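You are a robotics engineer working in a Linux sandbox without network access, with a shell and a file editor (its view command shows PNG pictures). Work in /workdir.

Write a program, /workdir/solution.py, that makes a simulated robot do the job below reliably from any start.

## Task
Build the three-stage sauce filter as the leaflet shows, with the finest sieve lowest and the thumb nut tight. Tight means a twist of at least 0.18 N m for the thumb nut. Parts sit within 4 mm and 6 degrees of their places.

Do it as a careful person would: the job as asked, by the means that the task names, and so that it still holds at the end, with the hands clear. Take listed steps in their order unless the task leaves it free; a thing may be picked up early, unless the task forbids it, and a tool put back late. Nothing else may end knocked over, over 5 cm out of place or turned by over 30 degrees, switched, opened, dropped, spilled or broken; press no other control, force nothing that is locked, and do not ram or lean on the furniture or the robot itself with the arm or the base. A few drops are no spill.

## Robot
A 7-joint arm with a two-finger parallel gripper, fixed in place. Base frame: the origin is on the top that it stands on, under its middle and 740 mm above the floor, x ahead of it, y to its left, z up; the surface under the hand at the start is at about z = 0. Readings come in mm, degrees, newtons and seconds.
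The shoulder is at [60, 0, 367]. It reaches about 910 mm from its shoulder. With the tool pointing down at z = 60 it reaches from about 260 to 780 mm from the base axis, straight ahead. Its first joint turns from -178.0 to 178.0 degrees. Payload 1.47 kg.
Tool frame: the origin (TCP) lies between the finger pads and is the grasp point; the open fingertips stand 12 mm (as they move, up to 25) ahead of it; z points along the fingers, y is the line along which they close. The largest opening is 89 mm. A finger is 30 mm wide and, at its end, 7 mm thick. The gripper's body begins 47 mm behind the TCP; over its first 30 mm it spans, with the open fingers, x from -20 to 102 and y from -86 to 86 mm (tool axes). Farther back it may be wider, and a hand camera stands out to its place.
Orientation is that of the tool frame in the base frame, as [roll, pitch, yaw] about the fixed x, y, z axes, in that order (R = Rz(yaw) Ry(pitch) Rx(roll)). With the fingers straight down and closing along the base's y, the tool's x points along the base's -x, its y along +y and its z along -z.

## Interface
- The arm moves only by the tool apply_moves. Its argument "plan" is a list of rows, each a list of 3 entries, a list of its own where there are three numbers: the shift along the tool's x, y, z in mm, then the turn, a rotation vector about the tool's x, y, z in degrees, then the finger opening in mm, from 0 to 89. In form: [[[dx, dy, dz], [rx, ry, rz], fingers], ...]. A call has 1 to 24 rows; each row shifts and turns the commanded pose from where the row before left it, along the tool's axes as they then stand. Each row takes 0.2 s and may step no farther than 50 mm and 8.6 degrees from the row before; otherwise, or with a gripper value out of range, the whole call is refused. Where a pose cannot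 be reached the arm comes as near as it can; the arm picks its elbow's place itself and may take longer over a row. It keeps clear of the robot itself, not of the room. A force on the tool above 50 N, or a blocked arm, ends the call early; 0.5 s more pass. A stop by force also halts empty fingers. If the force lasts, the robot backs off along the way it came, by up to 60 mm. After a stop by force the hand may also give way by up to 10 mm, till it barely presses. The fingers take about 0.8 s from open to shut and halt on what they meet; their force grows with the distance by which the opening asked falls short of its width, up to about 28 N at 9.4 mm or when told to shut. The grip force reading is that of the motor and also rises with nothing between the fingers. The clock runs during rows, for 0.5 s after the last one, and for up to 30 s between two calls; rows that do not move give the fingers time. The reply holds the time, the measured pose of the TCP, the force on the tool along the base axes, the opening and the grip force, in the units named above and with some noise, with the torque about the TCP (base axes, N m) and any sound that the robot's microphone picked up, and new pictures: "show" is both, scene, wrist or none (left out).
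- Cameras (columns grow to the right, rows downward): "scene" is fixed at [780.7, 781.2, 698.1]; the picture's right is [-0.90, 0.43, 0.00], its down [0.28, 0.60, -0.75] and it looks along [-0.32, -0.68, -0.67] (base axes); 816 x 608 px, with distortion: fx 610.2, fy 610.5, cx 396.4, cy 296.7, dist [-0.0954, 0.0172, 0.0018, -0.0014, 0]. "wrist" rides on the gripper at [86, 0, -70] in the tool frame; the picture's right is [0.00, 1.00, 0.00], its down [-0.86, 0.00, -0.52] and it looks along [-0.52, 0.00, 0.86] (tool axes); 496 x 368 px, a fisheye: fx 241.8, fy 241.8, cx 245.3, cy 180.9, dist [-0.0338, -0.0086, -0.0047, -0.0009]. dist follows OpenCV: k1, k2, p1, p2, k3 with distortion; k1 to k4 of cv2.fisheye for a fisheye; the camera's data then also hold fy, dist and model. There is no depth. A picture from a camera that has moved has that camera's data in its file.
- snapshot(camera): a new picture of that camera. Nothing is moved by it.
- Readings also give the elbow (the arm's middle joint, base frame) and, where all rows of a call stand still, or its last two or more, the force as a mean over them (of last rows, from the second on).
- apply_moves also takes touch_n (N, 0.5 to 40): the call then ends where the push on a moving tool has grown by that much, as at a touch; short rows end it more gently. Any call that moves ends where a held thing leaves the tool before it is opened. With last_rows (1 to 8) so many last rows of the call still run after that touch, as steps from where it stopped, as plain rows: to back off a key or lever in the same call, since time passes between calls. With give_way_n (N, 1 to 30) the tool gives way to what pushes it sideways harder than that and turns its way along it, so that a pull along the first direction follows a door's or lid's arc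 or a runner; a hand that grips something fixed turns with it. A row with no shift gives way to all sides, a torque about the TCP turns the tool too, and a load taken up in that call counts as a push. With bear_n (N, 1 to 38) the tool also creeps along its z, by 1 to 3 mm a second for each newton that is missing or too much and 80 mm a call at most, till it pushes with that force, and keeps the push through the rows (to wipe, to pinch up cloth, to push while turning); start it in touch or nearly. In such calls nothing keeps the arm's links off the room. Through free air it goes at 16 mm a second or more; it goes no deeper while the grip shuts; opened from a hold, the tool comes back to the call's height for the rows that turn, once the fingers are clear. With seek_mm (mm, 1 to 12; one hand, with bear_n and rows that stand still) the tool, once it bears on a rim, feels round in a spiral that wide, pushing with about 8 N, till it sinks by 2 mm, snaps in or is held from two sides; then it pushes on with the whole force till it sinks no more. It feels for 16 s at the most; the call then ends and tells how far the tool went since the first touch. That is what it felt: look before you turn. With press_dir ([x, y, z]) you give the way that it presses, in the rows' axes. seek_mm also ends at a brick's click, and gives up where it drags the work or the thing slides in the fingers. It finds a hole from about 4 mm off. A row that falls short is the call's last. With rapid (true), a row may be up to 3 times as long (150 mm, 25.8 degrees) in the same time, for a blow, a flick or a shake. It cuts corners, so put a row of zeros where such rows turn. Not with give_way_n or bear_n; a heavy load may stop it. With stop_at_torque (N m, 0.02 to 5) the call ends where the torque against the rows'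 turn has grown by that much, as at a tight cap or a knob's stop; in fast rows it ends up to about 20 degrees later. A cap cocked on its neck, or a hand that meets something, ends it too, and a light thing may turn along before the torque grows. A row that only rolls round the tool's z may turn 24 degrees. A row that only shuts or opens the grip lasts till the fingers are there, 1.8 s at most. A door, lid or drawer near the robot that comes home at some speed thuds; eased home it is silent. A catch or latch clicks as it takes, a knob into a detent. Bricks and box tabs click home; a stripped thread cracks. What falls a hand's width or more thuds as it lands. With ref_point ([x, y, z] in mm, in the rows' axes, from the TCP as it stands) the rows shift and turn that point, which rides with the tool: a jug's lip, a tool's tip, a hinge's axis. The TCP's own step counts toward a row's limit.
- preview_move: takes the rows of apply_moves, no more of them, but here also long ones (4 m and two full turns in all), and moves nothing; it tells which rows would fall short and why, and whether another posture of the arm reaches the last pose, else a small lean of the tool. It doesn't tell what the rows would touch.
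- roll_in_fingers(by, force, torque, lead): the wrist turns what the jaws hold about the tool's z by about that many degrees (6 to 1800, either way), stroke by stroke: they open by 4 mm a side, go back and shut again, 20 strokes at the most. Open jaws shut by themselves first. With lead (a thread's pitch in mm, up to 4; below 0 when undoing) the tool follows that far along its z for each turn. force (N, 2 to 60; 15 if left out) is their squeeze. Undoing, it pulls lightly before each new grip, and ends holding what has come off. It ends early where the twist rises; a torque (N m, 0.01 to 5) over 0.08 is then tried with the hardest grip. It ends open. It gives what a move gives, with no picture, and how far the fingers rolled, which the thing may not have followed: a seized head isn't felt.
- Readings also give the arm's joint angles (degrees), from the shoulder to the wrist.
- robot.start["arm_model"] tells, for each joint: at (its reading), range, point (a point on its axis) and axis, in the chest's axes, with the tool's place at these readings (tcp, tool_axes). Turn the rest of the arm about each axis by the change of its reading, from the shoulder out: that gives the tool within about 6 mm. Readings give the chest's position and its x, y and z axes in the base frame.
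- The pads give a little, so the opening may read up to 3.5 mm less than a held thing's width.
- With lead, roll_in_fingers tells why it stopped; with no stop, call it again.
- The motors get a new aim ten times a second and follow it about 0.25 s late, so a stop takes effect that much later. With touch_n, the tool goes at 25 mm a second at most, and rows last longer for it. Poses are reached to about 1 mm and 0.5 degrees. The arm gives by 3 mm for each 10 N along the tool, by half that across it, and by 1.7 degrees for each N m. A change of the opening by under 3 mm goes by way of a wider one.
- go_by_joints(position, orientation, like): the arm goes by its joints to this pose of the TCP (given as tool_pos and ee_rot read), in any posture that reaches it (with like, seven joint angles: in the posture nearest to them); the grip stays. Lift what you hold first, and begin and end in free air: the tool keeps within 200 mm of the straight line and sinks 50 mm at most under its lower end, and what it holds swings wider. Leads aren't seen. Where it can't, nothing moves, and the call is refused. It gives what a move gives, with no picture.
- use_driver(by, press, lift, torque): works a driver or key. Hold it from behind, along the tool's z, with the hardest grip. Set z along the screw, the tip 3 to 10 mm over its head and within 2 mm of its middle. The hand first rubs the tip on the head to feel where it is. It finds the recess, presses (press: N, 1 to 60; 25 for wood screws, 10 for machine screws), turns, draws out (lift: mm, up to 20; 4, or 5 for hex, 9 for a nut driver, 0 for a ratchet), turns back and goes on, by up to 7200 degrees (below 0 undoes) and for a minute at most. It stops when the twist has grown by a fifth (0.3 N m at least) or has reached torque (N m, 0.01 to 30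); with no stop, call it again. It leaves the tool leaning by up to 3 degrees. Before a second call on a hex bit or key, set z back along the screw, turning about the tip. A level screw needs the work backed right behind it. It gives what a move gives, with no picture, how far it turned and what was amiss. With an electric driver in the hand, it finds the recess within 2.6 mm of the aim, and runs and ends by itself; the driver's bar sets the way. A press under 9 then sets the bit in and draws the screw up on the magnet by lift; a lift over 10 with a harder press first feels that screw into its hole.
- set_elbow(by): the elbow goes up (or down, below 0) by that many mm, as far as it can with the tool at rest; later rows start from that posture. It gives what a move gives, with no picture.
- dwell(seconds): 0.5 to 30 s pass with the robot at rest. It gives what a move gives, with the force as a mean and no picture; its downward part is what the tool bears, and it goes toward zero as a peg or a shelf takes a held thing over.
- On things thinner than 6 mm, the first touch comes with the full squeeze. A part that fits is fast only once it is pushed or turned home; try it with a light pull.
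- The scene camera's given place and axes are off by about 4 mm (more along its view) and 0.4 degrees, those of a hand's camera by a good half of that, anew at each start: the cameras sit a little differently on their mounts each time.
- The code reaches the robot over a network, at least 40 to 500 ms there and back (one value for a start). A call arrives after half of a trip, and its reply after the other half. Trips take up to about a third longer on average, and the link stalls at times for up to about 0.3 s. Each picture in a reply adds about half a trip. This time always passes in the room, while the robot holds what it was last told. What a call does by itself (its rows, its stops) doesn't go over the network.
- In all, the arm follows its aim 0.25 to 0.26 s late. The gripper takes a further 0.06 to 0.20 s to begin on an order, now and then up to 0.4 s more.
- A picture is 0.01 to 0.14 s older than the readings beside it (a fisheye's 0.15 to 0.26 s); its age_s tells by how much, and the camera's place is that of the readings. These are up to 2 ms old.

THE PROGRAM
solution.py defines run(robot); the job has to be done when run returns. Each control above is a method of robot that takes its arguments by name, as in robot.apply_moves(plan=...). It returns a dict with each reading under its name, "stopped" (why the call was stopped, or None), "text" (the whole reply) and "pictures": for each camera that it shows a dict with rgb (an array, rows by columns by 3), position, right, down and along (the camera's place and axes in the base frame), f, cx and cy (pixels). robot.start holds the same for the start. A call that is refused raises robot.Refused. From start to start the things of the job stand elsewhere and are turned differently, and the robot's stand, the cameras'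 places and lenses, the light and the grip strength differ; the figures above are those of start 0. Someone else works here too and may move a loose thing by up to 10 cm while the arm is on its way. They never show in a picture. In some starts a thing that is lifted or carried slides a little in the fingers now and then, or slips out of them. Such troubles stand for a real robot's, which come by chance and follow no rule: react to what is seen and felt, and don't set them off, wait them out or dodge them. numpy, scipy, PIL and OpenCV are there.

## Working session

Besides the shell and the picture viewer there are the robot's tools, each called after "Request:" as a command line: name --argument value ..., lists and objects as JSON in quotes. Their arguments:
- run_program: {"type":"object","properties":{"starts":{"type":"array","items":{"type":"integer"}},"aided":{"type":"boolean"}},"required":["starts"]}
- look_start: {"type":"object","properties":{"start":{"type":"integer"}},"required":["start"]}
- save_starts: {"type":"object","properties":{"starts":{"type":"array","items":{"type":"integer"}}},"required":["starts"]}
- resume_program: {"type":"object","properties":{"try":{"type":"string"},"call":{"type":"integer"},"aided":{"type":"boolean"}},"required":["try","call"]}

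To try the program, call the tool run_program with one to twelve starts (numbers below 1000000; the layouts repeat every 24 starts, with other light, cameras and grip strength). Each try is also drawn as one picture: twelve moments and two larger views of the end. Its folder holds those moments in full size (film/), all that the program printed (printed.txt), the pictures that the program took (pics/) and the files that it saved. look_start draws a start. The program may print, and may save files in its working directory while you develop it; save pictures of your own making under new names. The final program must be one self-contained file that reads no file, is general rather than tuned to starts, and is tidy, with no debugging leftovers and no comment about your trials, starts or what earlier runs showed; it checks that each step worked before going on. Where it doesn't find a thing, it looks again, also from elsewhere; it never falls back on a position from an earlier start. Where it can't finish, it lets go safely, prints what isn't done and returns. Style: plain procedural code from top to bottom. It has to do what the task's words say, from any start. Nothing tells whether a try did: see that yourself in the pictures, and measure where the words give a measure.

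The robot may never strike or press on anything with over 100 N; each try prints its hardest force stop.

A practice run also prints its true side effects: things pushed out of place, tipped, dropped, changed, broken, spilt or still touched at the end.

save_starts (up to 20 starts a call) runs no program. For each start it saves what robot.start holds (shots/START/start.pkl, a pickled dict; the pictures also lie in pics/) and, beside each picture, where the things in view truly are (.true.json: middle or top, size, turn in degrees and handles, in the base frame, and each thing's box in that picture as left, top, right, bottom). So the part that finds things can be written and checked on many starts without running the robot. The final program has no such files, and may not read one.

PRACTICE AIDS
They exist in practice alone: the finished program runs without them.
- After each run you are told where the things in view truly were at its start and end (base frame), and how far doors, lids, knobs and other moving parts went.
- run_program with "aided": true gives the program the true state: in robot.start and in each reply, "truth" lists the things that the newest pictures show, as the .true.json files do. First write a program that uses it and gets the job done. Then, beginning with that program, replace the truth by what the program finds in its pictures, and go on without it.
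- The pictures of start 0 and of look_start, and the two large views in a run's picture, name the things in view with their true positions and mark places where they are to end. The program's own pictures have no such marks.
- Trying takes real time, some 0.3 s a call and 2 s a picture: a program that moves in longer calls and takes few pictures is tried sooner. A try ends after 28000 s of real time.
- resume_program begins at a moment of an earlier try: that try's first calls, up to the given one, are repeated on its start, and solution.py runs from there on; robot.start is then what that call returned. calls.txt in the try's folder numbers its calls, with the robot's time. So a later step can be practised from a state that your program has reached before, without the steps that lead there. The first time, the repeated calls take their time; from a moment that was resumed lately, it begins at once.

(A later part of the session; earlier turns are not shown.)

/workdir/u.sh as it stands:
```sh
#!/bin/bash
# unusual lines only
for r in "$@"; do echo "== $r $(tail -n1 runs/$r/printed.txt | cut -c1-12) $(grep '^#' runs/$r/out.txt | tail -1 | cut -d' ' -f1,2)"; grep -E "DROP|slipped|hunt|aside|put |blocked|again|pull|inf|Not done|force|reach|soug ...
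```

```bash
cd /workdir && ./u.sh 018_start13{2,3,4,5,7,8,9} 018_start14{0,1,2,3} | cut -c1-900; echo; head -40 runs/018_start136/out.txt | cut -c1-150
```

```text
== 018_start132 cpu 139.8 fi #321 t788
74 t153 put sleeve 0.00 [403,323,0] 0.1@-122|127 t241 put sleeve 0.00 [407,320,-0] 0.1@80|187  ! stopped in row 2: it sank and bears again,or is held from two sides [] [1,0,0]|189  ! stopped in row 2: it sank and bears again,or is held from two sides [] [-0,-1,1]|205 t399 pull nut 3.91 [0,-0,6] 0.1@-147
== 018_start133 cpu 155.0 fi #244 t745
16 t62 hunt sleeve 0.35 [378,-105,12] 74.5@-43|83 t219 put sleeve 0.00 [397,-287,0] 0.1@-60|115  ! stopped in row 2: it sank and bears again,or is held from two sides [] [0,-0,-0]|131 t329 pull nut 4.49 [1,0,6] 0.9@-160|206 t656 again stand 0.27 [461,-172,-0] 0.0@-162
== 018_start134 cpu 117.8 fi #206 t599
89 t214 pull nut 2.48 [0,-0,7] 0.2@-79
== 018_start135 cpu 185.1 fi #234 t723
67  ! stopped in row 2: it sank and bears again,or is held from two sides [] [0,-0,0]|69  ! stopped in row 2: it sank and bears again,or is held from two sides [] [0,-0,1]|72 t180 aside nut 10.65 [755,256,0] 0.0@-170|83 t207 put nut 0.00 [384,308,-0] 0.1@142|98 t240 pull nut 6.77 [1,0,7] 0.1@116|SLIP blue|136 t472 hunt blue 0.19 [230,-19,9] 32.5@15|142 t492 hunt blue 0.52 [237,-16,9] 2.8@-63
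== 018_start137 cpu 153.1 fi #187 t584
52  ! stopped in row 2: it sank and bears again,or is held from two sides [] [0,-0,0]|54  ! stopped in row 2: it sank and bears again,or is held from two sides [] [1,0,0]|70 t188 pull nut 4.46 [-0,-0,7] 0.3@43|142 t486 plan cup inf |147 t499 hunt cup 0.51 [871,-281,0] 2.3@-3|147 t499 plan cup inf |151 t509 hunt cup 0.51 [870,-281,-0] 2.5@-3|151 t509 plan cup inf |156 t518 hunt cup 0.52 [870,-281,-0] 2.6@-1|156 t518 plan cup inf |161 t528 hunt cup 0.52 [870,-281,0] 2.5@-12|161 t528 plan cup inf |165 t537 hunt cup 0.51 [870,-281,-0] 2.6@-10|165 t537 plan cup inf |169 t546 hunt cup 0.52 [871,-281,-0] 2.4@-2|169 t546 plan cup inf |174 t556 hunt cup 0.52 [870,-281,-0] 2.4@-1|174 t556 plan cup inf |178 t565 hunt cup 0.51 [870,-281,-0] 2.5@-10|178 t565 plan cup inf |182 t574 hunt cup 0.51 [870,-281,-0] 2.8@-2|182 t574 plan cup inf |187 t584 hunt cup 0.51 [870,-281,-0] 2.6@-14|Not done: the cup 
== 018_start138 cpu 123.9 fi #186 t604
14 t52 hunt blue 0.38 [170,-69,10] 2.8@33|56  ! stopped in row 2: it sank and bears again,or is held from two sides [] [-0,0,-0]|58  ! stopped in row 2: it sank and bears again,or is held from two sides [] [-0,0,0]|74 t212 pull nut 5.70 [1,0,6] 0.5@-144
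== 018_start139 cpu 254.7 fi #341 t1066
11 t25 aside nut 16.02 [571,139,11] 69.5@-156|SLIP nut|24 t84 hunt nut 0.47 [586,106,11] 66.1@-141|24 t84 aside nut 26.61 [586,107,10] 66.3@-141|35 t124 put nut 0.00 [385,275,17] 90.0@-15|42 t139 hunt nut 0.29 [399,274,0] 1.4@127|48 t154 hunt nut 0.38 [399,261,16] 91.9@97|114 t298 put sleeve 0.00 [308,190,-0] 0.1@46|149  ! stopped in row 2: it sank and bears again,or is held from two sides [] [0,1,0]|157  ! stopped in row 2: it sank and bears again,or is held from two sides [] [0,0,0]|159  ! stopped in row 2: it sank and bears again,or is held from two sides [] [0,-0,-1]|167  ! stopped in row 2: it sank and bears again,or is held from two sides [] [0,-0,0]|169  ! stopped in row 2: it sank and bears again,or is held from two sides [] [0,-0,0]|174 t446 aside nut 20.29 [418,268,15] 89.7@165|177 t461 aside nut 11.72 [411,269,8] 47.7@159|179 t481 aside nut 25.60 [386,277,15] 90.6@-17|189 t514
== 018_start140 cpu 185.9 fi #306 t908
75  ! stopped in row 2: it sank and bears again,or is held from two sides [] [-0,-0,0]|93  ! stopped in row 2: it sank and bears again,or is held from two sides [] [-0,-0,0]|112  ! stopped in row 2: it sank and bears again,or is held from two sides [] [0,0,0]|130  ! stopped in row 2: it sank and bears again,or is held from two sides [] [1,0,0]|132  ! stopped in row 2: it sank and bears again,or is held from two sides [] [1,0,0]|150  ! stopped in row 2: it sank and bears again,or is held from two sides [] [3,0,-2]|168  ! stopped in row 2: it sank and bears again,or is held from two sides [] [1,0,1]|170  ! stopped in row 2: it sank and bears again,or is held from two sides [] [0,-0,1]|187 t471 pull nut 3.53 [0,0,6] 0.1@-152
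== 018_start141 cpu 150.6 fi #201 t666
57 t161 aside nut 12.94 [568,98,10] 63.9@-35|68 t191 put nut 0.00 [365,256,0] 0.2@38|83 t225 pull nut 7.22 [0,-0,6] 0.2@133|185 t619 route  -4.00 
== 018_start142 cpu 217.6 fi #264 t776
87  ! stopped in row 2: it sank and bears again,or is held from two sides [] [0,0,0]|89  ! stopped in row 2: it sank and bears again,or is held from two sides [] [0,-0,-1]|92 t208 aside nut 15.44 [634,146,9] 62.0@68|94 t214 aside nut 13.33 [634,168,10] 68.1@-67|105 t240 put nut 0.00 [395,305,0] 0.0@-124|120 t272 pull nut 3.87 [0,-1,6] 0.3@80|139 t474 hunt funnel 0.20 [659,244,1] 32.8@158|145 t492 hunt funnel 0.20 [659,244,1] 32.8@158|151 t508 hunt funnel 0.22 [641,236,0] 27.0@102|157 t528 hunt funnel 0.30 [654,254,0] 26.9@177
== 018_start143 cpu 172.5 fi #202 t650
49  ! stopped in row 2: it sank and bears again,or is held from two sides [] [-0,-0,-1]|68 t196 pull nut 4.80 [1,0,6] 0.3@180|148 t518 aside plate 12.29 [791,-312,3] 12.7@41|152 t530 aside plate 12.14 [793,-310,4] 13.2@39|154 t534 plan plate inf |159 t549 hunt plate 0.35 [875,-349,-3] 0.8@-179|159 t549 plan plate inf |164 t561 hunt plate 0.35 [875,-349,-3] 1.2@-174|164 t561 plan plate inf |169 t573 hunt plate 0.34 [875,-349,-3] 0.1@38|169 t573 plan plate inf |174 t585 hunt plate 0.35 [875,-349,-2] 1.3@-179|174 t585 plan plate inf |179 t597 hunt plate 0.35 [876,-348,-2] 3.1@-147|179 t597 plan plate inf |184 t609 hunt plate 0.36 [875,-349,-2] 0.8@153|184 t609 plan plate inf |188 t620 hunt plate 0.34 [875,-349,-2] 0.7@179|188 t620 plan plate inf |193 t631 hunt plate 0.34 [875,-349,-2] 1.5@-157|193 t631 plan plate inf |197 t639 hunt plate 0.36 [876,-348,-2] 3.3@-153|197 t639 plan plate inf |

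#3 t6 find stand 0.44 [439.6, 31.6, 0.0] tilt 0.0@69 yaw 134.4
#9 t19 find stand 0.49 [440.2, 32.4, 0.0] tilt 0.0@154 yaw 134.0
#9 t19 find blue 0.41 [315.9, -203.0, -1.9] tilt 0.9@-65 yaw -0.3
#9 t19 find yellow 0.45 [266.7, 26.7, 8.3] tilt 1.5@-45 yaw -1.5
#9 t19 find red 0.57 [190.3, -41.8, 9.9] tilt 1.4@-32 yaw -0.6
#9 t19 find sleeve 0.42 [508.6, 117.2, 12.4] tilt 73.8@-136 yaw -30.4
#9 t19 find arm 0.38 [706.3, 209.7, 2.3] tilt 13.1@-29 yaw 74.5
#9 t19 find lid 0.73 [346.6, -66.3, 9.8] tilt 1.3@157 yaw 0.0
#9 t19 find plate 0.54 [259.4, -143.5, 8.0] tilt 2.0@-27 yaw -0.0
#9 t19 find leaflet 0.77 [527.2, -28.3, -0.2] tilt 0.0@170 yaw -44.1
#9 t19 find left board 0.52 [239.6, -75.4, -0.2] tilt 0.0@153 yaw 135.0
#9 t19 find right board 0.62 [573.6, 263.5, -0.2] tilt 0.0@-148 yaw 135.7
#9 t19 find holder 0.16 [476.0, 240.9, 9.8] tilt 0.0@-25 yaw 0.0
#9 t19 find nut 0.48 [565.6, 91.4, -1.2] tilt 1.3@165 yaw 0.0
#9 t19 find funnel 0.43 [475.6, 240.0, 12.1] tilt 0.6@72 yaw -0.1
#9 t19 find cup 0.44 [200.8, -197.7, 7.8] tilt 3.3@-119 yaw 0.0
#9 t19 find jar 0.51 [600.6, 369.3, 11.1] tilt 0.9@-48 yaw -0.0
#9 t19 aside sleeve 14.23 [451.2, 64.1, 33.0] tilt 104.3@44 yaw 43.5
#11 t54 track sleeve 0.68 [453.5, 62.1, 36.1] tilt 106.7@44 yaw 43.5
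#12 t58 close sleeve 0.66 [453.4, 62.4, 37.2] tilt 107.7@44 yaw 43.5
#14 t63 shut sleeve 26.80 [40.5, -0.1, 57.8] tilt 129.9@180 yaw -0.2
REFUSED go_by_joints it found no way there; nothing moved
#20 t80 grip sleeve 0.61 [-0.8, 0.1, -0.0] tilt 0.0@29 yaw -0.0
#22  ! stopped in row 11: touch [] [0.2, -0.5, 0.0]
#22 t84 put sleeve 0.00 [345.1, 261.3, 0.9] tilt 0.2@-16 yaw 45.1
#24 t87 plan jar 0.47 [600.9, 369.6, 10.0] tilt 0.0@37 yaw -0.1
#26 t91 track jar 0.42 [601.4, 367.7, 10.0] tilt 0.0@21 yaw -0.1
#27 t95 close jar 0.42 [601.1, 367.9, 10.0] tilt 0.0@37 yaw 0.4
#29 t100 shut jar 53.10 [0.2, -0.0, 42.4] tilt 179.9@45 yaw 15.0
#30 t102 route  3.00 
#33 t108 grip jar 0.47 [-0.0, -0.3, 0.2] tilt 0.3@30 yaw 0.0
#33 t108 mate stand 0.40 [439.6, 32.9, -0.2] tilt 0.0@-107 yaw 133.9
#34 t111 grip jar 0.50 [-0.0, -0.2, 0.2] tilt 0.3@33 yaw 0.0
#34 t111 mate stand 0.41 [439.7, 33.0, -0.2] tilt 0.0@-102 yaw 133.9
#35  ! stopped in row 9: touch [] [-0.8, 0.0, 0.5]
#35 t114 pushed jar 0.68 [-0.3, -0.8, 0.7] tilt 0.2@100 yaw -149.5
#38 t118 level jar 0.40 [0.2, -0.6, 0.0] tilt 0.0@-141 yaw 0.0
#38 t118 free jar 0.45 [-1.4, -3.1, -1.2] tilt 2.6@61 yaw 0.0
#38 t118 mate stand 0.39 [439.7, 33.4, -0.2] tilt 0.0@-76 yaw 134.1
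#38 t118 plan sleeve 0.80 [345.1, 261.3, 0.9] tilt 0.2@-16 yaw 45.1
```

```bash
cd /workdir && cat src/g_plan.py
```

```text
# ---------------------------------------------------------------- planning

# Each part's mate, where it ends along the mate's x axis, its height in the end, and how far it goes in.
JOINT = {
    "jar": ("stand", SEAT, 13, 4), "sleeve": ("stand", 0, 13, 116), "arm": ("stand", 0, 95, 34), "nut": ("arm", 0, 121, 8),
    "funnel": ("arm", SEAT, 69, 34), "blue": ("funnel", 0, 114, 7), "yellow": ("blue", 0, 132, 7),
    "red": ("yellow", 0, 150, 7), "cup": ("red", 0, 167.6, 7), "plate": ("cup", 0, 175.5, 35), "lid": ("cup", 0, 203.3, 7),
}

# Each part's width in the fingers, the height of the fingertips on it, how much higher they go when the hand leans,
# and how far the hand may lean as it fits the part.
GRIP = {
    "jar": (54, 20, 4, 60), "sleeve": (26.4, 52, 0, 60), "arm": (26, 9.5, 8, 40), "nut": (33, 6, 12, 0),
    "funnel": (58, 37, 12, 40), "blue": (58, 9.5, 8, 40), "yellow": (58, 9.5, 8, 40), "red": (58, 9.5, 8, 40),
    "cup": (58, 16, 4, 60), "plate": (13, 13, 0, 10), "lid": (20, 12.5, 14, 30),
}

# For a part that is taken from the side or from below: its greatest width, the height at which it has that,
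# and the tilt at which it is put down on its way to being upright.
BELLY = {
    "jar": (54, 28, 90), "sleeve": (26.4, 41, 90), "arm": (26, 15, 0), "nut": (33, 16.5, 90), "funnel": (58, 43, 90),
    "blue": (58, 15.5, 90), "yellow": (58, 15.5, 90), "red": (58, 15.5, 90), "cup": (58, 25, 90),
    "plate": (49.5, 1.2, 40), "lid": (60, 8, 70),
}
HOVER = 90.0
hand = {"opening": 89.0, "part": None}


def skin_points(boxes, step):
    """Points all over some boxes."""
    points = []
    for box in boxes:
        axes = [np.linspace(low, high, int(np.ceil((high - low) / step)) + 1) for low, high in box.T]
        grid = np.stack(np.meshgrid(*axes), -1).reshape(-1, 3)
        points.append(grid[box_gap(box, grid) > -0.01])
    return np.vstack(points)


PALM_POINTS = skin_points(PALM, 20)
SIZE = {name: np.linalg.norm(form["points"], axis=1).max() for name, form in FORM.items()}


@lru_cache(64)
def hand_points(opening):
    return np.vstack([skin_points(pads(opening), 7.5), skin_points(fingers(opening)[2:], 14), PALM_POINTS])


def room(points, skip=()):
    """The least distance of points from the table, the robot's base and all things but some; 40 at the most."""
    points = points.reshape(-1, 3)
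    low, high = points.min(0), points.max(0)
    least = min(40, low[2] + 1, fixture_gap(points[::7]).min() - 5)
    if np.linalg.norm(np.clip([0, 40], low[:2], high[:2]) - [0, 40]) < 270:
        least = min(least, robot_gap(points).min() - 3)
    for name, T in world.items():
        reach = SIZE[name] + least + 5
        if least > 0 and name not in skip and np.linalg.norm(np.clip(T[:3, 3], low, high) - T[:3, 3]) < reach:
            offsets = points - T[:3, 3]
            near = points[np.einsum("ij,ij->i", offsets, offsets) < reach ** 2]
            bore = -drum_gap(26, 9, 99, carry(inverse(T), near)) if name == "cup" else -np.inf
            least = min(least, np.maximum(gap(name, T, near), bore).min(initial=least))
    return least


def hand_room(poses, opening, skip):
    """The least distance of the hand, in some poses, from all things but some. The thin post is looked at on its own."""
    least = room(np.array([carry(T, hand_points(opening)) for T in poses]), skip)
    if "stand" in world:
        post = np.vstack([carry(inverse(T) @ world["stand"], np.outer(np.linspace(20, 122, 18), UP)) for T in poses])
        least = min(least, *(box_gap(box, post).min() - 7 for box in fingers(opening) + PALM))
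    return least


def link_room(joints):
    """The least distance of the arm's links from the table and all that is round it."""
    links = forward(joints)[1].reshape(-1, 3)
    near = [gap(name, T, links).min() for name, T in world.items()
            if np.linalg.norm(links - T[:3, 3], axis=1).min() < SIZE[name] + 100]
    return min(links[:, 2].min(), fixture_gap(links).min(), *near) - 52


def posture(T, near, weight=1 / 150):
    """The best joint angles for a pose and their cost; None and infinity if it is out of reach."""
    q = postures(T)
    if not len(q):
        return None, np.inf
    cost = strain(q) + (((q - near) * weight) ** 2).sum(1)
    return q[cost.argmin()], cost.min()


def landing(T, rise, near):
    """Joint angles from which the tool comes down to a pose by a rise, and their cost."""
    low, cost = posture(T, near, 1 / 200)
    if low is None:
        return None, np.inf
    high, more = posture(shifted(T, rise), low, 1 / 60)
    return high, (cost + more) / 2


def width(name, grip):
    """How wide a part is where a grip has it."""
    return (GRIP if grip[2, 2] < -0.42 else BELLY)[name][0]


def hold(name, azimuth, lean, higher, deeper):
    """The tool's pose in a part's axes for one way of holding it. A leaning hand may reach past the part's axis."""
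    R = turn(UP, azimuth) @ DOWNWARD @ turn([0, 1, 0], lean)
    if abs(lean) <= 60:
        _, height, extra, _ = GRIP[name]
        tip = (height + higher + extra * abs(np.sin(np.radians(lean)))) * UP + deeper * R[:, 2] * [1, 1, 0]
    else:
        tip = BELLY[name][1] * UP + higher * R[:, 0] + deeper * R[:, 2]
    return frame(R, tip - fingertip(width(name, R)) * R[:, 2])


def depths(lean):
    """The choices for how high and how deep the fingers take a part, each with its cost."""
    if abs(lean) > 60:
        return [(higher, deeper, abs(higher) / 8 + (9 - deeper) / 5) for higher in (0, 6, -6, 11, -11) for deeper in (9, 4, 0)]
    shallow = 2 * np.sin(np.radians(lean)) ** 2
    return [(0, 0, shallow), (3, 0, shallow + 1)] + ([(0, 8, 0)] if lean else [])


def way_in(T):
    """The direction, nearest to straight up, in which the open fingers pass a part."""
    return unit(UP - T[2, 1] * T[:3, 1])


def cramped(distance, least):
    return np.inf if distance < least else 6 / (distance - least + 1) - 6 / (41 - least)


def gape(name, grip):
    """The opening with which the fingers leave a part."""
    return width(name, grip) + (6 if name == "plate" else 10)


def approach(name, pose, grip):
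    """What it costs to bring the open fingers down to a grip on a part, and how far to open them for it."""
    T, shut, best = pose @ grip, width(name, grip), (np.inf, None)
    for opening, least, cost in ((shut + 20, 2.5, 0), (shut + 8, 0.5, 5)):
        if cost < best[0]:
            way = [shifted(T, rise * way_in(T)) for rise in (0, 15, 35, 60, HOVER)]
            clear = min(hand_room(way, opening, [name]), hand_room([T], shut, [name]))
            best = min(best, (cost + cramped(clear, least), opening), key=lambda one: one[0])
    return best


def place_cost(name, pose, grip, rise, near):
    """What it costs to bring a held part down to a pose; also gives the joint angles to start from."""
    joints, cost = landing(pose @ grip, rise * UP, near)
    if joints is None or link_room(joints) < 15:
        return np.inf, None
    way = [shifted(pose @ grip, z * UP) for z in np.linspace(0, max(rise, 60), 4)]
    return cost + cramped(hand_room(way, gape(name, grip), [name, "cup"] if name == "plate" else [name]), 1.5), joints


def best_place(name, grip, goal, rise, near):
    """The best way to turn a held part about the upright at a goal: cost, the part's pose, joint angles.
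    A part that is laid on its side is to point so that the hand can stand it up afterwards."""
    turns = [0] if name == "arm" and rise > 40 else range(0, 360, 15)
    options, best = [], (np.inf, None, None)
    for T in (moved(goal, np.r_[0, 0, 0, 0, 0, a], carry(goal, centre(name))) for a in turns):
        again = frame(turn(UP, bearing(-T[:3, 2])) @ DOWNWARD @ turn([0, 1, 0], 55), T[:3, 3])
        later = landing(again, HOVER * UP, near)[1] if T[2, 2] < 0.1 else 0
        options.append((landing(T @ grip, rise * UP, near)[1] + later, later, T))
    for least, later, T in sorted(options, key=lambda one: one[0]):
        if least >= best[0]:
            break
        cost, joints = place_cost(name, T, grip, rise, near)
        best = min(best, (cost + later, T, joints), key=lambda one: one[0])
    return best


def upright(name, T):
    """A round part's pose, turned so that its y axis is level."""
    if name == "arm" or abs(T[2, 2]) > 0.9999:
        return T
    y = unit(np.cross(UP, T[:3, 2]))
    return frame(np.array([np.cross(y, T[:3, 2]), y, T[:3, 2]]).T, T[:3, 3])


def seat(name):
    """Where a part belongs, going by its mate's pose."""
    mate, offset, height, depth = JOINT[name]
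    mouth = carry(world[mate], [offset, 0, height + depth - world[mate][2, 3]])
    return frame(turn(UP, bearing(world["stand"][:3, 0])), [mouth[0], mouth[1], height])


def free_spot(name, tried=()):
    """A place on the table or a board, in easy reach and clear of everything, where a part can rest for a while."""
    size = np.linalg.norm(FORM[name]["points"] - centre(name), axis=1).max()
    places = carry(world["stand"], spots(np.array([50.0, 0, 0]), (190, 380), 15)).reshape(-1, 3)
    edge, places[:, 2] = board_gap(places), floor_under(places)
    clear = np.min([gap(other, T, places + z * UP) for other, T in world.items() for z in (10, 40, 110)
                    if other != name and "board" not in other], 0) - size
    from_stack = np.linalg.norm(places - carry(world["stand"], [50, 0, 0]), axis=1)
    reach = np.linalg.norm(places - arm["shoulder"] * [1, 1, 0], axis=1)
    score = np.minimum(clear, 70) + np.minimum(clear - 12, 0) * 10 + np.minimum(from_stack, 190) / 3 - abs(reach - 450) / 4
    score -= 100 * ((edge > -size - 5) & (edge < size + 25)) + np.linalg.norm(places - world[name][:3, 3], axis=1) / 25
    for place in tried:
        score -= 200 * (np.linalg.norm(places - place, axis=1) < 100)
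    if "leaflet" in world:
        score += np.minimum(gap("leaflet", world["leaflet"], places + 150 * UP), 220) / 5
    return places[score.argmax()]


def best_rest(name, grip, spot, tilt, near):
    """The best way to put a held part down on a spot, tilted so far toward where the hand would be upright."""
    R = turn(np.cross(UP, grip[:3, 2]), tilt)
    return best_place(name, grip, resting(name, R, centre(name), spot + (6 if tilt else 0) * UP), 40, near)


def best_pick(name, spot, tilt, most_lean, near, banned):
    """The best way to take a part so that it can be put on a spot with a tilt or, with no spot, be fitted.
    Gives the cost, the part's pose, the tool's pose in the part's axes and the joint angles above it."""
    poses = [upright(name, world[name])]
    if name == "sleeve":
        poses.append(poses[0] @ frame(turn([0, 1, 0], 180), [0, 0, 82]))
    options = []
    for T in poses:
        for azimuth in range(0, 360, 90 if name == "arm" else 15):
            for lean in range(-most_lean, most_lean + 1, 10):
                tool = T @ hold(name, azimuth, lean, 0, 0)
                if tool[2, 2] < -0.35 and not any(np.abs(tool - old)[:3, :3].max() < 0.15 for old in banned):
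                    joints, cost = landing(tool, HOVER * way_in(tool), near)
                    cost += ((abs(lean) - tilt) / 25) ** 2 + (angle(tool[:3, 2], -UP) / 35) ** 2 * (tilt > 0)
                    options += [(cost + more, T, (azimuth, lean, *depth), joints) for *depth, more in depths(lean)]
    best, places = (np.inf, None, None, None), {}
    for cost, T, way, joints in sorted(options, key=lambda one: one[0]):
        if cost + min(places.values(), default=0) * 0.5 >= best[0] or cost > 25:
            break
        grip = hold(name, *way)
        cost += approach(name, T, grip)[0]
        if cost < best[0]:
            key = way if name == "arm" else way[1:]
            if key not in places:
                places[key] = (best_place(name, grip, seat(name), JOINT[name][3] + 25, near) if spot is None else
                               best_rest(name, grip, spot, tilt, near))[0]
            cost += places[key] + cramped(link_room(joints), 12)
            best = min(best, (cost, T, grip, joints), key=lambda one: one[0])
    return best


def choose_pick(name, to_fit, near, banned):
    """The best way to take a part, and whether it can be fitted as it is then held.
    If not, it is to be stood up somewhere else first, or at the least laid on its side there."""
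    best, direct = (np.inf, None, None, None), False
    if to_fit:
        best, direct = best_pick(name, None, 0, GRIP[name][3], near, banned), True
    lying = world[name][2, 2] < 0.7
    for tilt, most_lean, detour in [(0, 60, 8)] + ([(BELLY[name][2], 150, 24)] if lying else []):
        if best[0] > detour + 3:
            cost, *plan = best_pick(name, free_spot(name), tilt, most_lean, near, banned)
            if cost + detour < best[0]:
                best, direct = (cost + detour, *plan), False
    return best, direct


def awkward_parts(near):
    """The parts that lie on the stand, or that will be hard to get at once the filter grows beside them."""
    now, names = dict(world), []
    for name in ORDER:
        if name in now:
            on_stand = gap("stand", now["stand"], carry(now[name], FORM[name]["points"])).min() < 8
            names += [name] if on_stand or choose_pick(name, True, near, [])[0][0] > 20 else []
        world[name] = seat(name)
    world.clear()
    world.update(now)
    return names


def posture_room(joints):
    """The least distance of the arm, the hand and what it holds from everything else."""
    T, name = forward(joints)[0][0], hand["part"]
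    least = min(link_room(joints), hand_room([T], hand["reply"]["opening"], [name]))
    return min(least, room(carry(T @ inverse(hand["grip"]), FORM[name]["points"][::4]), [name])) if name else least


def leg_room(a, b, ends):
    """By how much a way that goes straight in the joints is clear. Less room is asked for near the ends of the route."""
    q = np.linspace(a, b, int(np.abs(b - a)[:6].max() / 4 + abs(b - a)[6] / 15) + 3)
    poses = forward(q)[0]
    tcp = poses[:, :3, 3]
    stray = np.linalg.norm(tcp - np.linspace(tcp[0], tcp[-1], len(q)), axis=1).max()
    if tcp[:, 2].min() < min(tcp[0, 2], tcp[-1, 2]) - 40 or stray > 170:
        return -np.inf
    least = np.inf
    for joints, T in zip(q[1:], poses[1:]):
        wanted = min(25, *(clear - 3 + 0.15 * np.linalg.norm(T[:3, 3] - place) for place, clear in ends))
        least = min(least, posture_room(joints) - wanted)
        if least < -25:
            return -np.inf
    return least


def stopovers(q):
    """Postures near a given one, with the hand lifted, drawn toward the robot or turned more upright."""
    T = forward(q)[0][0]
    out = (T[:3, 3] - arm["shoulder"]) * [1, 1, 0]
    reach, found = np.linalg.norm(out), []
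    for R in (T[:3, :3], swing(T[:3, 2], unit(T[:3, 2] - 2 * UP)) @ T[:3, :3]):
        for height in (190, 260, 330, 400):
            for most in (900, 560, 400):
                place = arm["shoulder"] * [1, 1, 0] + unit(out) * np.clip(reach, 270, most) + max(height, T[2, 3]) * UP
                joints, cost = posture(frame(R, place), q, 1 / 45)
                if cost < 14 and all(np.abs(joints - other).max() > 4 for other in found + [q]):
                    found.append(joints)
    return found


def route(start, end):
    """The shortest row of postures that takes the arm to another one clear of everything, or else the clearest."""
    ends = [(forward(q)[0][0, :3, 3], posture_room(q)) for q in (start, end)]
    if leg_room(start, end, ends) >= 0:
        return [end]
    early, halfway, late = (stopovers(start + share * (end - start)) for share in (0, 0.5, 1))
    ways = [[]] + [[q] for q in early + halfway + late] + [[a, b] for a in early for b in halfway + late]
    ways += [[a, b] for a in halfway for b in late] + [[a, b, c] for a in early[::2] for b in halfway[::2] for c in late[::2]]
    ways.sort(key=lambda via: np.linalg.norm(np.diff([start, *via, end], axis=0)[:, :6], axis=1).sum() + 15 * len(via))
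    legs, best = {}, (-np.inf, None)
    for via in ways:
        least = np.inf
        for a, b in zip([start, *via], [*via, end]):
            if least > best[0] and (id(a), id(b)) not in legs:
                legs[id(a), id(b)] = leg_room(a, b, ends)
            least = min(least, legs.get((id(a), id(b)), -np.inf))
        best = max(best, (least, [*via, end]), key=lambda one: one[0])
        if best[0] >= 0 or len(legs) > 300:
            break
    say("route", "", best[0], None)
    return best[1]
```

```bash
cd /workdir && cat src/i_survey.py; cat src/e_parts.py
```

```text
# ---------------------------------------------------------------- looking over the table

fitted = []


class Stuck(Exception):
    """The job can't go on."""


def view_from_above(robot, place, away, height, show="wrist"):
    """Looks down on a place from a height, with the camera on the side that a direction points to."""
    out = (place - arm["shoulder"]) * [1, 1, 0]
    position = arm["shoulder"] * [1, 1, 0] + unit(out) * np.clip(np.linalg.norm(out), 300, 600) + height * UP
    joints, _ = posture(frame(turn(UP, bearing(away)) @ DOWNWARD, position), joints_now())
    if joints is not None:
        travel(robot, joints)
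    return look(robot, show=show)


def strip():
    """The part of the table that the things lie on."""
    return world["stand"] @ frame(p=[50, 0, 0]), (300, 500)


def far_side():
    """The direction across the strip that points away from the robot."""
    across = world["stand"][:3, 0]
    return across * np.sign(across @ (strip()[0][:3, 3] - arm["shoulder"]))


def remount(views, mount):
    views[0]["camera"]["mount"] = mount
    for view in views:
        view["T"] = view["told"] @ mount


def find(name, views, area, least=SEEN):
    """Looks for a thing and notes where it is; tells whether it was found."""
    if name == "leaflet":
        sides = [strip()[0] @ frame(turn(UP, a)) @ frame(p=[190, 0, 0]) for a in (0, 180)]
        q, T = search_flat(name, views, sides, 170)
    elif "board" in name:
        q, T = search_flat(name, views, [strip()[0] @ frame(p=[0, 240 if "left" in name else -240, 0])], 70)
    else:
        q, T = search(name, views, area)
    say("find", name, q, T)
    if q > least:
        world[name] = T
    return q > least


def tune_cameras(views, scene):
    """Corrects both cameras' mounts by the things found so far."""
    names = [name for name in world if name in ORDER + ["stand"]]
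    things = [[FORM[name], world[name], [5, 5, 2, 3, 3, 3] if name in ORDER else [5, 5, 0.3, 0.01, 0.01, 2]]
              for name in names]
    remount(views, calibrate(views, things + [[FINGER_EDGES, None, [1e-3] * 6]], [3, 3, 3, 0.2, 0.2, 0.2], (1.5, 1, 0.7)))
    world.update({name: thing[1] for name, thing in zip(names, things)})
    things = [[FORM[name], world[name], [0.01] * 6] for name in names]
    remount([scene], calibrate([scene], things, [4, 4, 6, 0.4, 0.4, 0.4], (6, 4, 2.5, 1.5, 1, 0.7)))


def survey(robot):
    """Finds the stand, the leaflet, the boards and the parts."""
    first = wrist_view(robot.start)
    eye = scene_view(robot.start)["T"]
    centre = eye[:3, 3] - eye[:3, 2] * eye[2, 3] / eye[2, 2]
    rise_to(robot, 340)
    views = []
    for offset in (0, 40, -40):
        out = turn(UP, offset) @ ((centre - arm["shoulder"]) * [1, 1, 0])
        views += view_from_above(robot, arm["shoulder"] + out, out, 340)
        remount(views + [first], calibrate(views + [first], [[FINGER_EDGES, None, [1e-3] * 6]], [3, 3, 3, 0.2, 0.2, 0.2],
                                           (6, 4, 2.5, 1.5, 1, 0.7)))
        learn_table(views + [first], centre)
        if find("stand", views, (frame(p=centre), (300, 300)), 0.35):
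            break
    else:
        raise Stuck("the stand was not found")
    views, scenes = [], []
    along = np.cross(UP, far_side())
    for offset in np.array([1, 0, -1]) * np.copysign(270, along @ (tool()[:3, 3] - strip()[0][:3, 3])):
        wrist, scene = view_from_above(robot, strip()[0][:3, 3] + offset * along, far_side(), 310, "both")
        views.append(wrist)
        scenes.append(scene)
    scene = max(scenes, key=lambda view: view["free"].mean())
    learn_table(views, strip()[0][:3, 3])
    learn_table([scene], strip()[0][:3, 3])
    find("stand", views, (world["stand"], (200, 200)))
    for name in ("blue", "yellow", "red", "sleeve", "arm", "lid", "plate"):
        find(name, views, strip())
    tune_cameras(views, scene)
    for name in ("leaflet", "left board", "right board"):
        find(name, views + [scene], None, 0.15)
    across = [world[name][:3, 0] for name in ("stand", "leaflet", "left board", "right board") if name in world]
    skew = np.median([(bearing(way) - bearing(far_side()) + 90) % 180 - 90 for way in across])
    table["middle"] = frame(turn(UP, bearing(far_side()) + skew), strip()[0][:3, 3])
    find("holder", views, strip(), 0.4)
    for name in ("nut", "funnel", "cup", "jar"):
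        if find(name, views + [scene], strip()) and name == "funnel":
            world.setdefault("holder", frame(p=world["funnel"][:3, 3] * [1, 1, 0] + 10 * UP))
    for name in ORDER:
        if name in world:
            world[name] = refit(name, world[name], views)[1]
    for name in ORDER:
        if name not in world:
            hunt(robot, name)


def hunt(robot, name):
    """Looks for a part from several sides, first round about where it last was and then all over the table.
    The longer the search, the fainter a find may be. Tells whether there was one."""
    along, place = np.cross(UP, far_side()), strip()[0][:3, 3]
    rounds = [(place - back * far_side(), (250, 0, -250), height, swivel, (strip()[0], size)) for back, height, swivel, size
              in ((0, 310, 0, (300, 500)), (90, 290, 35, (300, 500)), (170, 360, -35, (450, 650)))]
    if name in world:
        place = carry(world.pop(name), centre(name)) * [1, 1, 0]
        rounds.insert(0, (place, (80, -80), 270, 0, (frame(p=place), (200, 200))))
    rise_to(robot, 270)
    hand["opening"], best = 89.0, (0.0, None, None)
    for k, (place, offsets, height, swivel, area) in enumerate(rounds):
        away, side = turn(UP, swivel) @ far_side(), np.copysign(1, along @ (tool()[:3, 3] - place))
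        views, scenes = zip(*[view_from_above(robot, place + side * offset * along, away, height, "both") for offset in offsets])
        views += (max(scenes, key=lambda view: sample(view["free"], project(view, spots(place, 200, 15))).mean()),)
        best = max(best, (*search(name, views, area), views), key=lambda one: one[0])
        say("hunt", name, best[0], best[1])
        if best[0] > SEEN - 0.035 * k:
            world[name] = refit(name, *best[1:])[1]
            watch(views, name)
            return True
    return False


def move_filter(shift):
    """Notes that the stand has moved, with all that is on it."""
    for name in ["stand"] + fitted:
        world[name] = shift @ world[name]


def find_stand_again(robot):
    """Looks for the stand round about where it was, from several sides."""
    rise_to(robot, 340)
    for swivel in (0, 70, -70):
        away = turn(UP, swivel) @ far_side()
        views = view_from_above(robot, strip()[0][:3, 3] - 60 * away, away, 340, "both")
        held = {hand["part"]: world[hand["part"]]} if hand["part"] else {}
        q, T = search_flat("stand", [without(view, held) for view in views], [world["stand"]], 130)
        say("again", "stand", q, T)
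        if q > SEEN - 0.05:
            return move_filter(T @ inverse(world["stand"]))
    raise Stuck("the stand is no longer to be seen")


def track(name, views, reach):
    """Brings a loose thing's pose up to date, looking so far round about where it may have moved or turned over.
    Tells whether it shows."""
    q, T = refit(name, world[name], views)
    say("track", name, q, T)
    if q < SEEN + 0.1 or name in fallen or name == "nut":
        if name not in ORDER:
            other_q, other = search_flat(name, screened(name, T, views), [world[name]], reach)
        else:
            other_q, other = search(name, views, (frame(p=carry(world[name], middle(name)) * [1, 1, 0]), (reach, reach)))
        say("   search", name, other_q, other)
        if other_q > q + (0.12 if q > SEEN + 0.1 and name != "nut" else 0.04):
            q, T = max((q, T), refit(name, other, views), key=lambda one: one[0])
    if q > SEEN - 0.04 and name == "stand":
        move_filter(T @ inverse(world[name]))
    elif q > SEEN - 0.04:
        world[name] = T
    return q > SEEN - 0.04


def watch(views, target):
    """Checks that the other loose things in view are still where they were."""
    for name, T in list(world.items()):
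        if name not in [target, "holder"] + fitted and "board" not in name:
            hidden = screened(name, T, views)
            if in_view(name, T, hidden) > 0.6 and max(quality(name, settle(name, T, [view]), [view]) for view in hidden) < 0.22:
                track(name, views, 130)


# ---------------------------------------------------------------- the things of the job (origin: bottom middle)

def rectangle(x0, x1, y0, y1, z):
    return loop((x0, y0, z), (x1, y0, z), (x1, y1, z), (x0, y1, z))


def hoop(r, z, x=0.0, n=24):
    return np.array([r * heading(a) + [x, 0, z] for a in np.arange(n) * 360 / n])


SEAT = 83.0
POST = block(-5.7, 5.7, -5.7, 5.7, 13, 119)
BASE = block(-26, 128.7, -59.7, 59.7, 0, 13)
HUB = block(-12.8, 12.8, -12.8, 12.8, 0, 25.8)
SIEVE = shape([lathe([(22.5, 0), (25.3, 0), (25.3, 6.8), (28.7, 6.8), (28.5, 23.9), (26, 24.2), (26, 8.5), (22.5, 8.5),
                      (22.5, 6), (0, 6), (0, 5), (22.5, 5)], rings=[0, 1, 3, 4, 5, 8])])
BOARD = shape(blocks=[block(-95, 95, -140, 140, 0, 10)], lines=rectangle(-95, 95, -140, 140, 10), step=8)
FORM = {
    "stand": shape([lathe([(28.5, 13), (31.5, 13), (31.5, 17), (28.5, 17)], SEAT),
                    lathe([(0, 119), (3.8, 119), (3.8, 129), (0, 129)], rings=[2])], [BASE, POST],
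                   rectangle(*BASE[:, 0], *BASE[:, 1], 13) + box_lines(POST)),
    "jar": shape([lathe([(0, 0), (26.3, 0), (26.7, 2), (26.7, 51), (22.9, 58), (22.9, 63), (22.7, 64), (0, 64)],
                        rings=[1, 6])], clear=True),
    "sleeve": shape([lathe([(9.3, 0), (13.1, 0), (13.1, 82), (9.3, 82)])]),
    "arm": shape([lathe([(22.5, 0.4), (33.8, 0.4), (33.8, 7.8), (22.5, 7.8)], SEAT)], [HUB, block(12.8, 52, -8.8, 8.8, 0, 7.8)],
                 box_lines(HUB) + rectangle(-6.3, 6.3, -6.3, 6.3, 25.8)
                 + [((12.8, y, z), (50, y, z)) for y in (-8.8, 8.8) for z in (0, 7.8)]),
    "nut": shape([lathe([(0, 10), (4.5, 10), (4.5, 0), (11.2, 0), (11.2, 10), (15.6, 10), (15.6, 22.9), (0, 22.9)],
                        rings=[2, 3, 5, 6])], step=1.5),
    "funnel": shape([lathe([(4, 0), (6, 0), (6, 15), (20.5, 31.5), (20.5, 34), (28.8, 34), (28.8, 51.6), (26.2, 51.6),
                            (26.2, 37.5), (19.2, 36.8), (4, 15)], rings=[1, 5, 6, 7, 8, 9])]),
    "blue": SIEVE,
    "yellow": SIEVE,
    "red": SIEVE,
    "cup": shape([lathe([(22, 0), (25.1, 0), (25.1, 7.8), (29, 7.8), (29, 42.9), (26.1, 42.9), (26.1, 9), (22.2, 9)],
                        rings=[1, 3, 4, 5, 7])]),
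    "plate": shape([lathe([(0, 0), (24.3, 0), (24.7, 2.4), (2.7, 2.4), (2.7, 17), (6.1, 17), (6.1, 30.4), (0, 30.4)],
                          rings=[1, 2, 5, 6])], step=2),
    "lid": shape([lathe([(0, 0), (25.3, 0), (25.3, 7.8), (29.7, 7.8), (29.9, 9.8), (8, 9.8), (9.6, 12.5), (9.7, 25.2),
                         (8, 27), (0, 27)], rings=[1, 3, 4, 6, 7])], step=2),
    "holder": shape([lathe([(21, 0), (27.5, 0), (27.5, 36), (21, 36)], rings=[1, 2, 3])]),
    "leaflet": shape(lines=loop((0, -210, 2), (0, 210, 2), (152, 210, 265), (152, -210, 265)), step=10),
    "left board": BOARD,
    "right board": BOARD,
}

# Each thing's colour, and points that have this colour from whatever side they are seen.
SKIN = {
    "stand": ("green", np.vstack([hoop(45, 13, 60), hoop(18, 13, 60, 8)])),
    "jar": ("pale", hoop(15, 30)),
    "sleeve": ("black", np.vstack([hoop(9, z, n=6) for z in (8, 30, 52, 74)])),
    "arm": ("green", np.vstack([hoop(28, 4, SEAT, 12), hoop(9, 12, n=8), hoop(4, 4, 35, 4)])),
    "nut": ("black", hoop(11, 16)),
    "funnel": ("pale", hoop(27.5, 48)),
    "blue": ("blue", hoop(27.5, 21)),
    "yellow": ("yellow", hoop(27.5, 21)),
    "red": ("red", hoop(27.5, 21)),
    "cup": ("pale", hoop(27.5, 39)),
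    "plate": ("black", hoop(3, 24)),
    "lid": ("black", hoop(6, 19)),
    "holder": ("brown", hoop(24, 28)),
    "leaflet": ("white", np.array([[152 * k, y, 265 * k] for k in (0.03, 0.4, 0.95) for y in range(-200, 201, 50)])),
    "left board": ("wood", hoop(80, 10)),
    "right board": ("wood", hoop(80, 10)),
}

# The tilts at which a part may come to rest after a fall.
TUMBLED = {"jar": (90, 180), "nut": (180,), "funnel": (56, 90, 180), "blue": (90, 180), "yellow": (90, 180),
           "red": (90, 180), "cup": (90, 180), "plate": (124,), "lid": (143, 180)}

# What gives a thing away: level rings of a colour, or of edges, with their height and their inner and outer radius.
CLUE = {
    "stand": [("green", 13, -9, 55)],
    "jar": [("edge", 1, 24, 29), ("edge", 64, 20, 25)],
    "sleeve": [("black", 15, -9, 12)],
    "arm": [("green", 6, 23, 33), ("edge", 8, 31, 36), ("edge", 4, 20, 25)],
    "nut": [("black", 18, -9, 14)],
    "funnel": [("edge", 52, 25, 30)],
    "blue": [("blue", 20, 24, 30)],
    "yellow": [("yellow", 20, 24, 30)],
    "red": [("red", 20, 24, 30)],
    "cup": [("edge", 43, 25, 30)],
    "plate": [("edge", 2, 22, 28), ("black", 24, -9, 6)],
    "lid": [("edge", 10, 27, 33), ("black", 20, -9, 9)],
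    "holder": [("brown", 30, 21, 28)],
}

# Ranges of log(red / green), log(blue / green) and brightness, all measured against the table top.
TINT = {
    "blue": [(-9, 0.1), (0.3, 9), (0, 9)],
    "yellow": [(0.12, 0.55), (-9, -0.4), (0.2, 9)],
    "red": [(0.55, 9), (-0.4, 9), (0, 9)],
    "brown": [(0.3, 0.8), (-0.8, -0.1), (0.1, 1.1)],
    "black": [(-0.08, 0.3), (-0.2, 0.3), (-1, 0.68)],
    "green": [(-9, 0.02), (-0.15, 0.25), (-1, 0.75)],
    "pale": [(-0.25, 0.32), (-0.3, 0.28), (0.45, 9)],
    "wood": [(0.12, 0.35), (-0.35, -0.02), (0.5, 9)],
    "white": [(0.02, 0.25), (0.03, 0.3), (0.8, 9)],
}


def box_gap(box, points):
    x, y, z = (np.maximum(box[0, k] - points[..., k], points[..., k] - box[1, k]) for k in range(3))
    inside = np.minimum(np.maximum(np.maximum(x, y), z), 0)
    return np.sqrt(np.maximum(x, 0) ** 2 + np.maximum(y, 0) ** 2 + np.maximum(z, 0) ** 2) + inside


def drum_gap(radius, low, high, points):
    a, b = np.hypot(points[..., 0], points[..., 1]) - radius, abs(points[..., 2] - (low + high) / 2) - (high - low) / 2
    return np.hypot(np.maximum(a, 0), np.maximum(b, 0)) + np.minimum(np.maximum(a, b), 0)


def gap(name, T, points):
    """Distance of points from a thing, taken as solid; below zero inside it."""
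    p = carry(inverse(T), points)
    if name == "leaflet":
        return np.maximum(box_gap(block(0, 193, -210, 210, -50, 265), p), p @ [-0.867, 0, 0.498])
    gaps = [box_gap(box, p) for box in FORM[name]["blocks"]]
    gaps += [drum_gap(*drum, p - solid["at"]) for solid in FORM[name]["lathes"] for drum in solid["drums"]]
    return np.min(gaps, 0)


PLINTH = block(-145, 145, -132, 212, 62, 102)
WALL = [block(365, 900, -2000, 2000, -100, 2000), block(140, 900, -2000, 2000, 660, 2000)]
table = {}


def robot_gap(points):
    """Distance of points from the robot's own plate and column."""
    return np.minimum(box_gap(PLINTH, points), drum_gap(66, 0, 450, points - [60, 0, 0]))


def fixture_gap(points):
    """Distance of points from the pole on the robot's plate, the wall behind the table and the shelf on it."""
    gaps = [drum_gap(32, 100, 1500, points - [-97, 177, 0])]
    gaps += [box_gap(box, carry(inverse(table["middle"]), points)) for box in WALL if table]
    return np.min(gaps, 0)


def fingertip(opening):
    """How far the fingertips stand ahead of the TCP."""
    return np.sqrt(55 ** 2 - (opening / 2 - 9) ** 2) - 30.04


def pads(opening):
    h, t = opening / 2, fingertip(opening)
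    return [block(-15, 15, h, h + 7, t - 39, t), block(-15, 15, -h - 7, -h, t - 39, t)]


def fingers(opening):
    h, t = opening / 2, fingertip(opening)
    boxes = [block(-9, 9, h + 7, h + 13, t - 39, t - 11), block(-14, 14, h, h + 17, t - 55, t - 38),
             block(-8, 8, h + 10, h + 30, t - 75, t - 46), block(-8, 8, h + 10, h + 52 - h / 4.5, t - 100, t - 60)]
    return pads(opening) + boxes + [np.sort(box * [1, -1, 1], 0) for box in boxes]


PALM = [block(-20, 20, -52, 52, -77, -47), block(-38, 38, -52, 52, -152, -77), block(-38, 38, -38, 38, -250, -152),
        block(-57, -33, -17, 17, -119, -82), block(70, 109, -19, 19, -102, -64), block(30, 85, -15, 15, -135, -85)]
FINGER_EDGES = shape(lines=[np.array(line) * [1, side, 1] for side in (-1, 1) for line in (
    [(15, 47, 10.4), (15, 50.5, 10.4)], [(12, 44.4, 10.2), (-12, 44.4, 10.2)], [(-15, 44.4, 7), (-15, 44.4, -22)],
    [(15, 51.7, 10), (15, 51.7, 2)], [(9, 57.4, -3), (9, 57.4, -16)])], step=1.5)
```

```bash
cd /workdir && sed -n 40,75p runs/018_start136/out.txt | cut -c1-150; echo ....; grep -n "cup" runs/018_start137/out.txt | head -12 | cut -c1-150; echo ....; grep -n "plate" runs/018_start143/out.txt | head -20 | cut -c1-150; cat rv2.py; cat t41.py
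```

```text
#38 t118 plan sleeve 0.80 [345.1, 261.3, 0.9] tilt 0.2@-16 yaw 45.1
#40 t123 track sleeve 0.74 [343.9, 260.6, 0.0] tilt 0.0@3 yaw 45.1
#41 t127 close sleeve 0.65 [344.4, 260.8, 0.0] tilt 0.0@-9 yaw 45.2
#43 t132 shut sleeve 26.30 [0.6, -0.0, 76.8] tilt 179.8@180 yaw -15.1
#44 t134 route  3.00 
#47 t139 grip sleeve 0.74 [0.1, 0.3, 0.2] tilt 0.2@-96 yaw 0.0
#47 t139 mate stand 0.50 [438.0, 34.9, -0.2] tilt 0.0@-81 yaw 133.6
#48 t142 grip sleeve 0.73 [0.2, -0.0, 0.2] tilt 0.1@-107 yaw 0.0
#48 t142 mate stand 0.51 [437.7, 35.3, -0.2] tilt 0.0@-88 yaw 133.6
#49  ! stopped in row 9: touch [] [1.1, -0.2, 0.6]
#49 t145 pushed sleeve 106.62 [-0.8, 0.1, 106.6] tilt 0.2@-47 yaw -149.7
#50 t146 pressed sleeve 105.53 [-1.9, 0.0, 105.5] tilt 0.5@-18 yaw -149.7
#51 t154 sought sleeve 26.60 [-0.6, 0.7, 26.6] tilt 3.0@-171 yaw -149.3
#52 t155 pressed sleeve 22.60 [-0.6, 0.6, 22.6] tilt 3.0@-171 yaw -149.3
#53 t157 pressed sleeve 18.81 [-0.2, 0.6, 18.8] tilt 3.1@-171 yaw -149.4
#54 t158 pressed sleeve 14.01 [-0.5, 0.5, 14.0] tilt 3.1@-171 yaw -149.4
#57 t164 grip sleeve 0.61 [0.3, -0.2, 0.4] tilt 0.4@154 yaw -0.0
#57 t164 mate stand 0.50 [437.6, 36.5, -0.2] tilt 0.0@-90 yaw 133.9
#58 t166 grip sleeve 0.63 [0.7, -0.1, 0.2] tilt 0.4@170 yaw -0.0
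#58 t166 mate stand 0.51 [437.8, 36.1, -0.2] tilt 0.0@-92 yaw 134.0
#59  ! stopped in row 9: touch [] [-0.4, -0.3, 0.2]
#59 t169 pushed sleeve 106.59 [-0.7, 0.3, 106.6] tilt 0.4@-0 yaw -165.4
#60 t170 pressed sleeve 102.89 [-1.2, 0.5, 102.9] tilt 0.4@-0 yaw -165.5
#61 t172 pressed sleeve 98.79 [-1.4, 0.4, 98.8] tilt 0.4@-0 yaw -165.5
#62 t173 pressed sleeve 94.79 [-1.3, 0.5, 94.8] tilt 0.3@-0 yaw -165.5
#63 t174 pressed sleeve 90.99 [-1.5, 0.7, 91.0] tilt 0.3@-0 yaw -165.5
#64 t175 pressed sleeve 87.49 [-2.0, 0.4, 87.5] tilt 0.5@23 yaw -165.5
#67 t180 grip sleeve 0.67 [0.9, -0.2, 0.3] tilt 0.5@169 yaw -0.0
#67 t180 mate stand 0.33 [437.2, 35.9, -0.2] tilt 0.0@-95 yaw 133.7
#68 t182 grip sleeve 0.72 [0.4, -0.1, 0.1] tilt 0.3@164 yaw -0.0
#68 t182 mate stand 0.44 [437.4, 36.0, -0.2] tilt 0.0@-101 yaw 133.7
#69  ! stopped in row 8: touch [] [0.8, 0.1, 0.0]
#69 t185 pushed sleeve 108.24 [0.1, -0.0, 108.2] tilt 0.2@23 yaw -149.3
#70 t186 pressed sleeve 106.65 [-2.0, 0.3, 106.6] tilt 0.7@0 yaw -149.4
#71 t188 pressed sleeve 103.85 [-2.4, 0.6, 103.9] tilt 0.8@11 yaw -149.4
#72 t189 pressed sleeve 100.05 [-2.5, 0.6, 100.1] tilt 0.8@4 yaw -149.5
....
16:#9 t17 find cup 0.41 [780.9, -314.3, 6.3] tilt 19.8@42 yaw -2.9
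143:#136 t469 plan cup 4.20 [780.0, -314.3, 5.1] tilt 20.9@37 yaw 36.6
144:#138 t474 track cup 0.62 [783.7, -312.8, 4.7] tilt 13.8@49 yaw 37.0
145:#139 t478 close cup 0.01 [789.6, -305.2, 0.0] tilt 0.0@118 yaw 38.0
146:#140 t480 plan cup 2.88 [783.7, -312.8, 4.7] tilt 13.8@49 yaw 48.9
147:#142 t486 track cup 0.03 [781.9, -315.0, 10.0] tilt 0.0@15 yaw 49.1
148:#142 t486    search cup 0.51 [872.4, -281.6, 0.9] tilt 0.6@179 yaw 0.1
149:#142 t486 plan cup inf 
150:#147 t499 hunt cup 0.51 [871.0, -281.6, 0.0] tilt 2.3@-3 yaw 0.3
151:#147 t499 plan cup inf 
152:#151 t509 hunt cup 0.51 [870.8, -281.5, -0.1] tilt 2.5@-3 yaw 0.3
153:#151 t509 plan cup inf 
....
9:#8 t15 find plate 0.43 [792.7, -312.1, 4.3] tilt 12.6@43 yaw -0.7
154:#148 t518 aside plate 12.29 [791.6, -312.3, 3.9] tilt 12.7@41 yaw 40.9
155:#150 t525 track plate 0.68 [793.1, -310.8, 4.6] tilt 13.2@39 yaw 41.0
156:#151 t528 close plate 0.01 [789.4, -306.9, -0.0] tilt 0.0@26 yaw 41.2
157:#152 t530 aside plate 12.14 [793.1, -310.8, 4.6] tilt 13.2@39 yaw 39.3
158:#154 t534 track plate 0.00 [796.6, -308.9, 0.0] tilt 0.0@-74 yaw 39.1
159:#154 t534    search plate 0.05 [815.6, -332.6, 8.4] tilt 30.5@-123 yaw -2.7
160:#154 t534 track plate 0.01 [799.2, -304.9, 0.0] tilt 0.0@55 yaw 39.3
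161:#154 t534    search plate 0.54 [875.7, -349.4, -1.2] tilt 2.8@-165 yaw 0.3
162:#154 t534 plan plate inf 
163:#159 t549 hunt plate 0.35 [875.4, -349.3, -3.1] tilt 0.8@-179 yaw -0.3
164:#159 t549 plan plate inf 
165:#164 t561 hunt plate 0.35 [875.6, -349.1, -3.0] tilt 1.2@-174 yaw -0.4
166:#164 t561 plan plate inf 
167:#169 t573 hunt plate 0.34 [875.2, -349.4, -3.1] tilt 0.1@38 yaw -0.1
168:#169 t573 plan plate inf 
169:#174 t585 hunt plate 0.35 [875.4, -349.2, -2.9] tilt 1.3@-179 yaw -0.3
170:#174 t585 plan plate inf 
171:#179 t597 hunt plate 0.35 [876.1, -348.7, -2.9] tilt 3.1@-147 yaw -0.3
172:#179 t597 plan plate inf 
# like rv.py, but raw crop beside the overlay
from rv import *
ims=[]
for a in sys.argv[1:]:
    if '_start' in a: L=log(a); continue
    p=(a+'::').split(':'); i=int(p[0]); restore(L,i); v=G['scene_view' if p[2] else 'wrist_view'](L[i][2])
    items=[(G['FORM'][n],G['world'][n]) for n in p[1].split(',')]
    uv=np.vstack([G['edges_in'](dict(v,free=v['free']*0+1),f,T)[1] for f,T in items]); c=(uv.min(0)+uv.max(0))/2; k=np.ptp(uv,axis=0).max()/2+10
    box=tuple(np.maximum(np.r_[c-k,c+k],0).astype(int))
    ims.append(np.vstack([overlay(G,v,[],box=box,s=260,gamma=.5),overlay(G,v,items,box=box,s=260,gamma=.5)]))
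save('rv.png',grid(ims,min(6,len(ims))))
# when did things move (truth): t41.py RUN name-substring [min mm]
from rv import *
L=log(sys.argv[1]); last=None; m=float(sys.argv[3]) if len(sys.argv)>3 else 1.5
for i in range(len(L)):
    r=L[i][2]
    for t in r.get('truth',[]):
        if sys.argv[2] in t['name']:
            c=np.array(t['centre'],float)
            if last is None or np.linalg.norm(c-last)>m: print(i,L[i][0],r['time_s'],c,t.get('turn'),t.get('yaw'),'tool',r['tool_pos']); last=c
```

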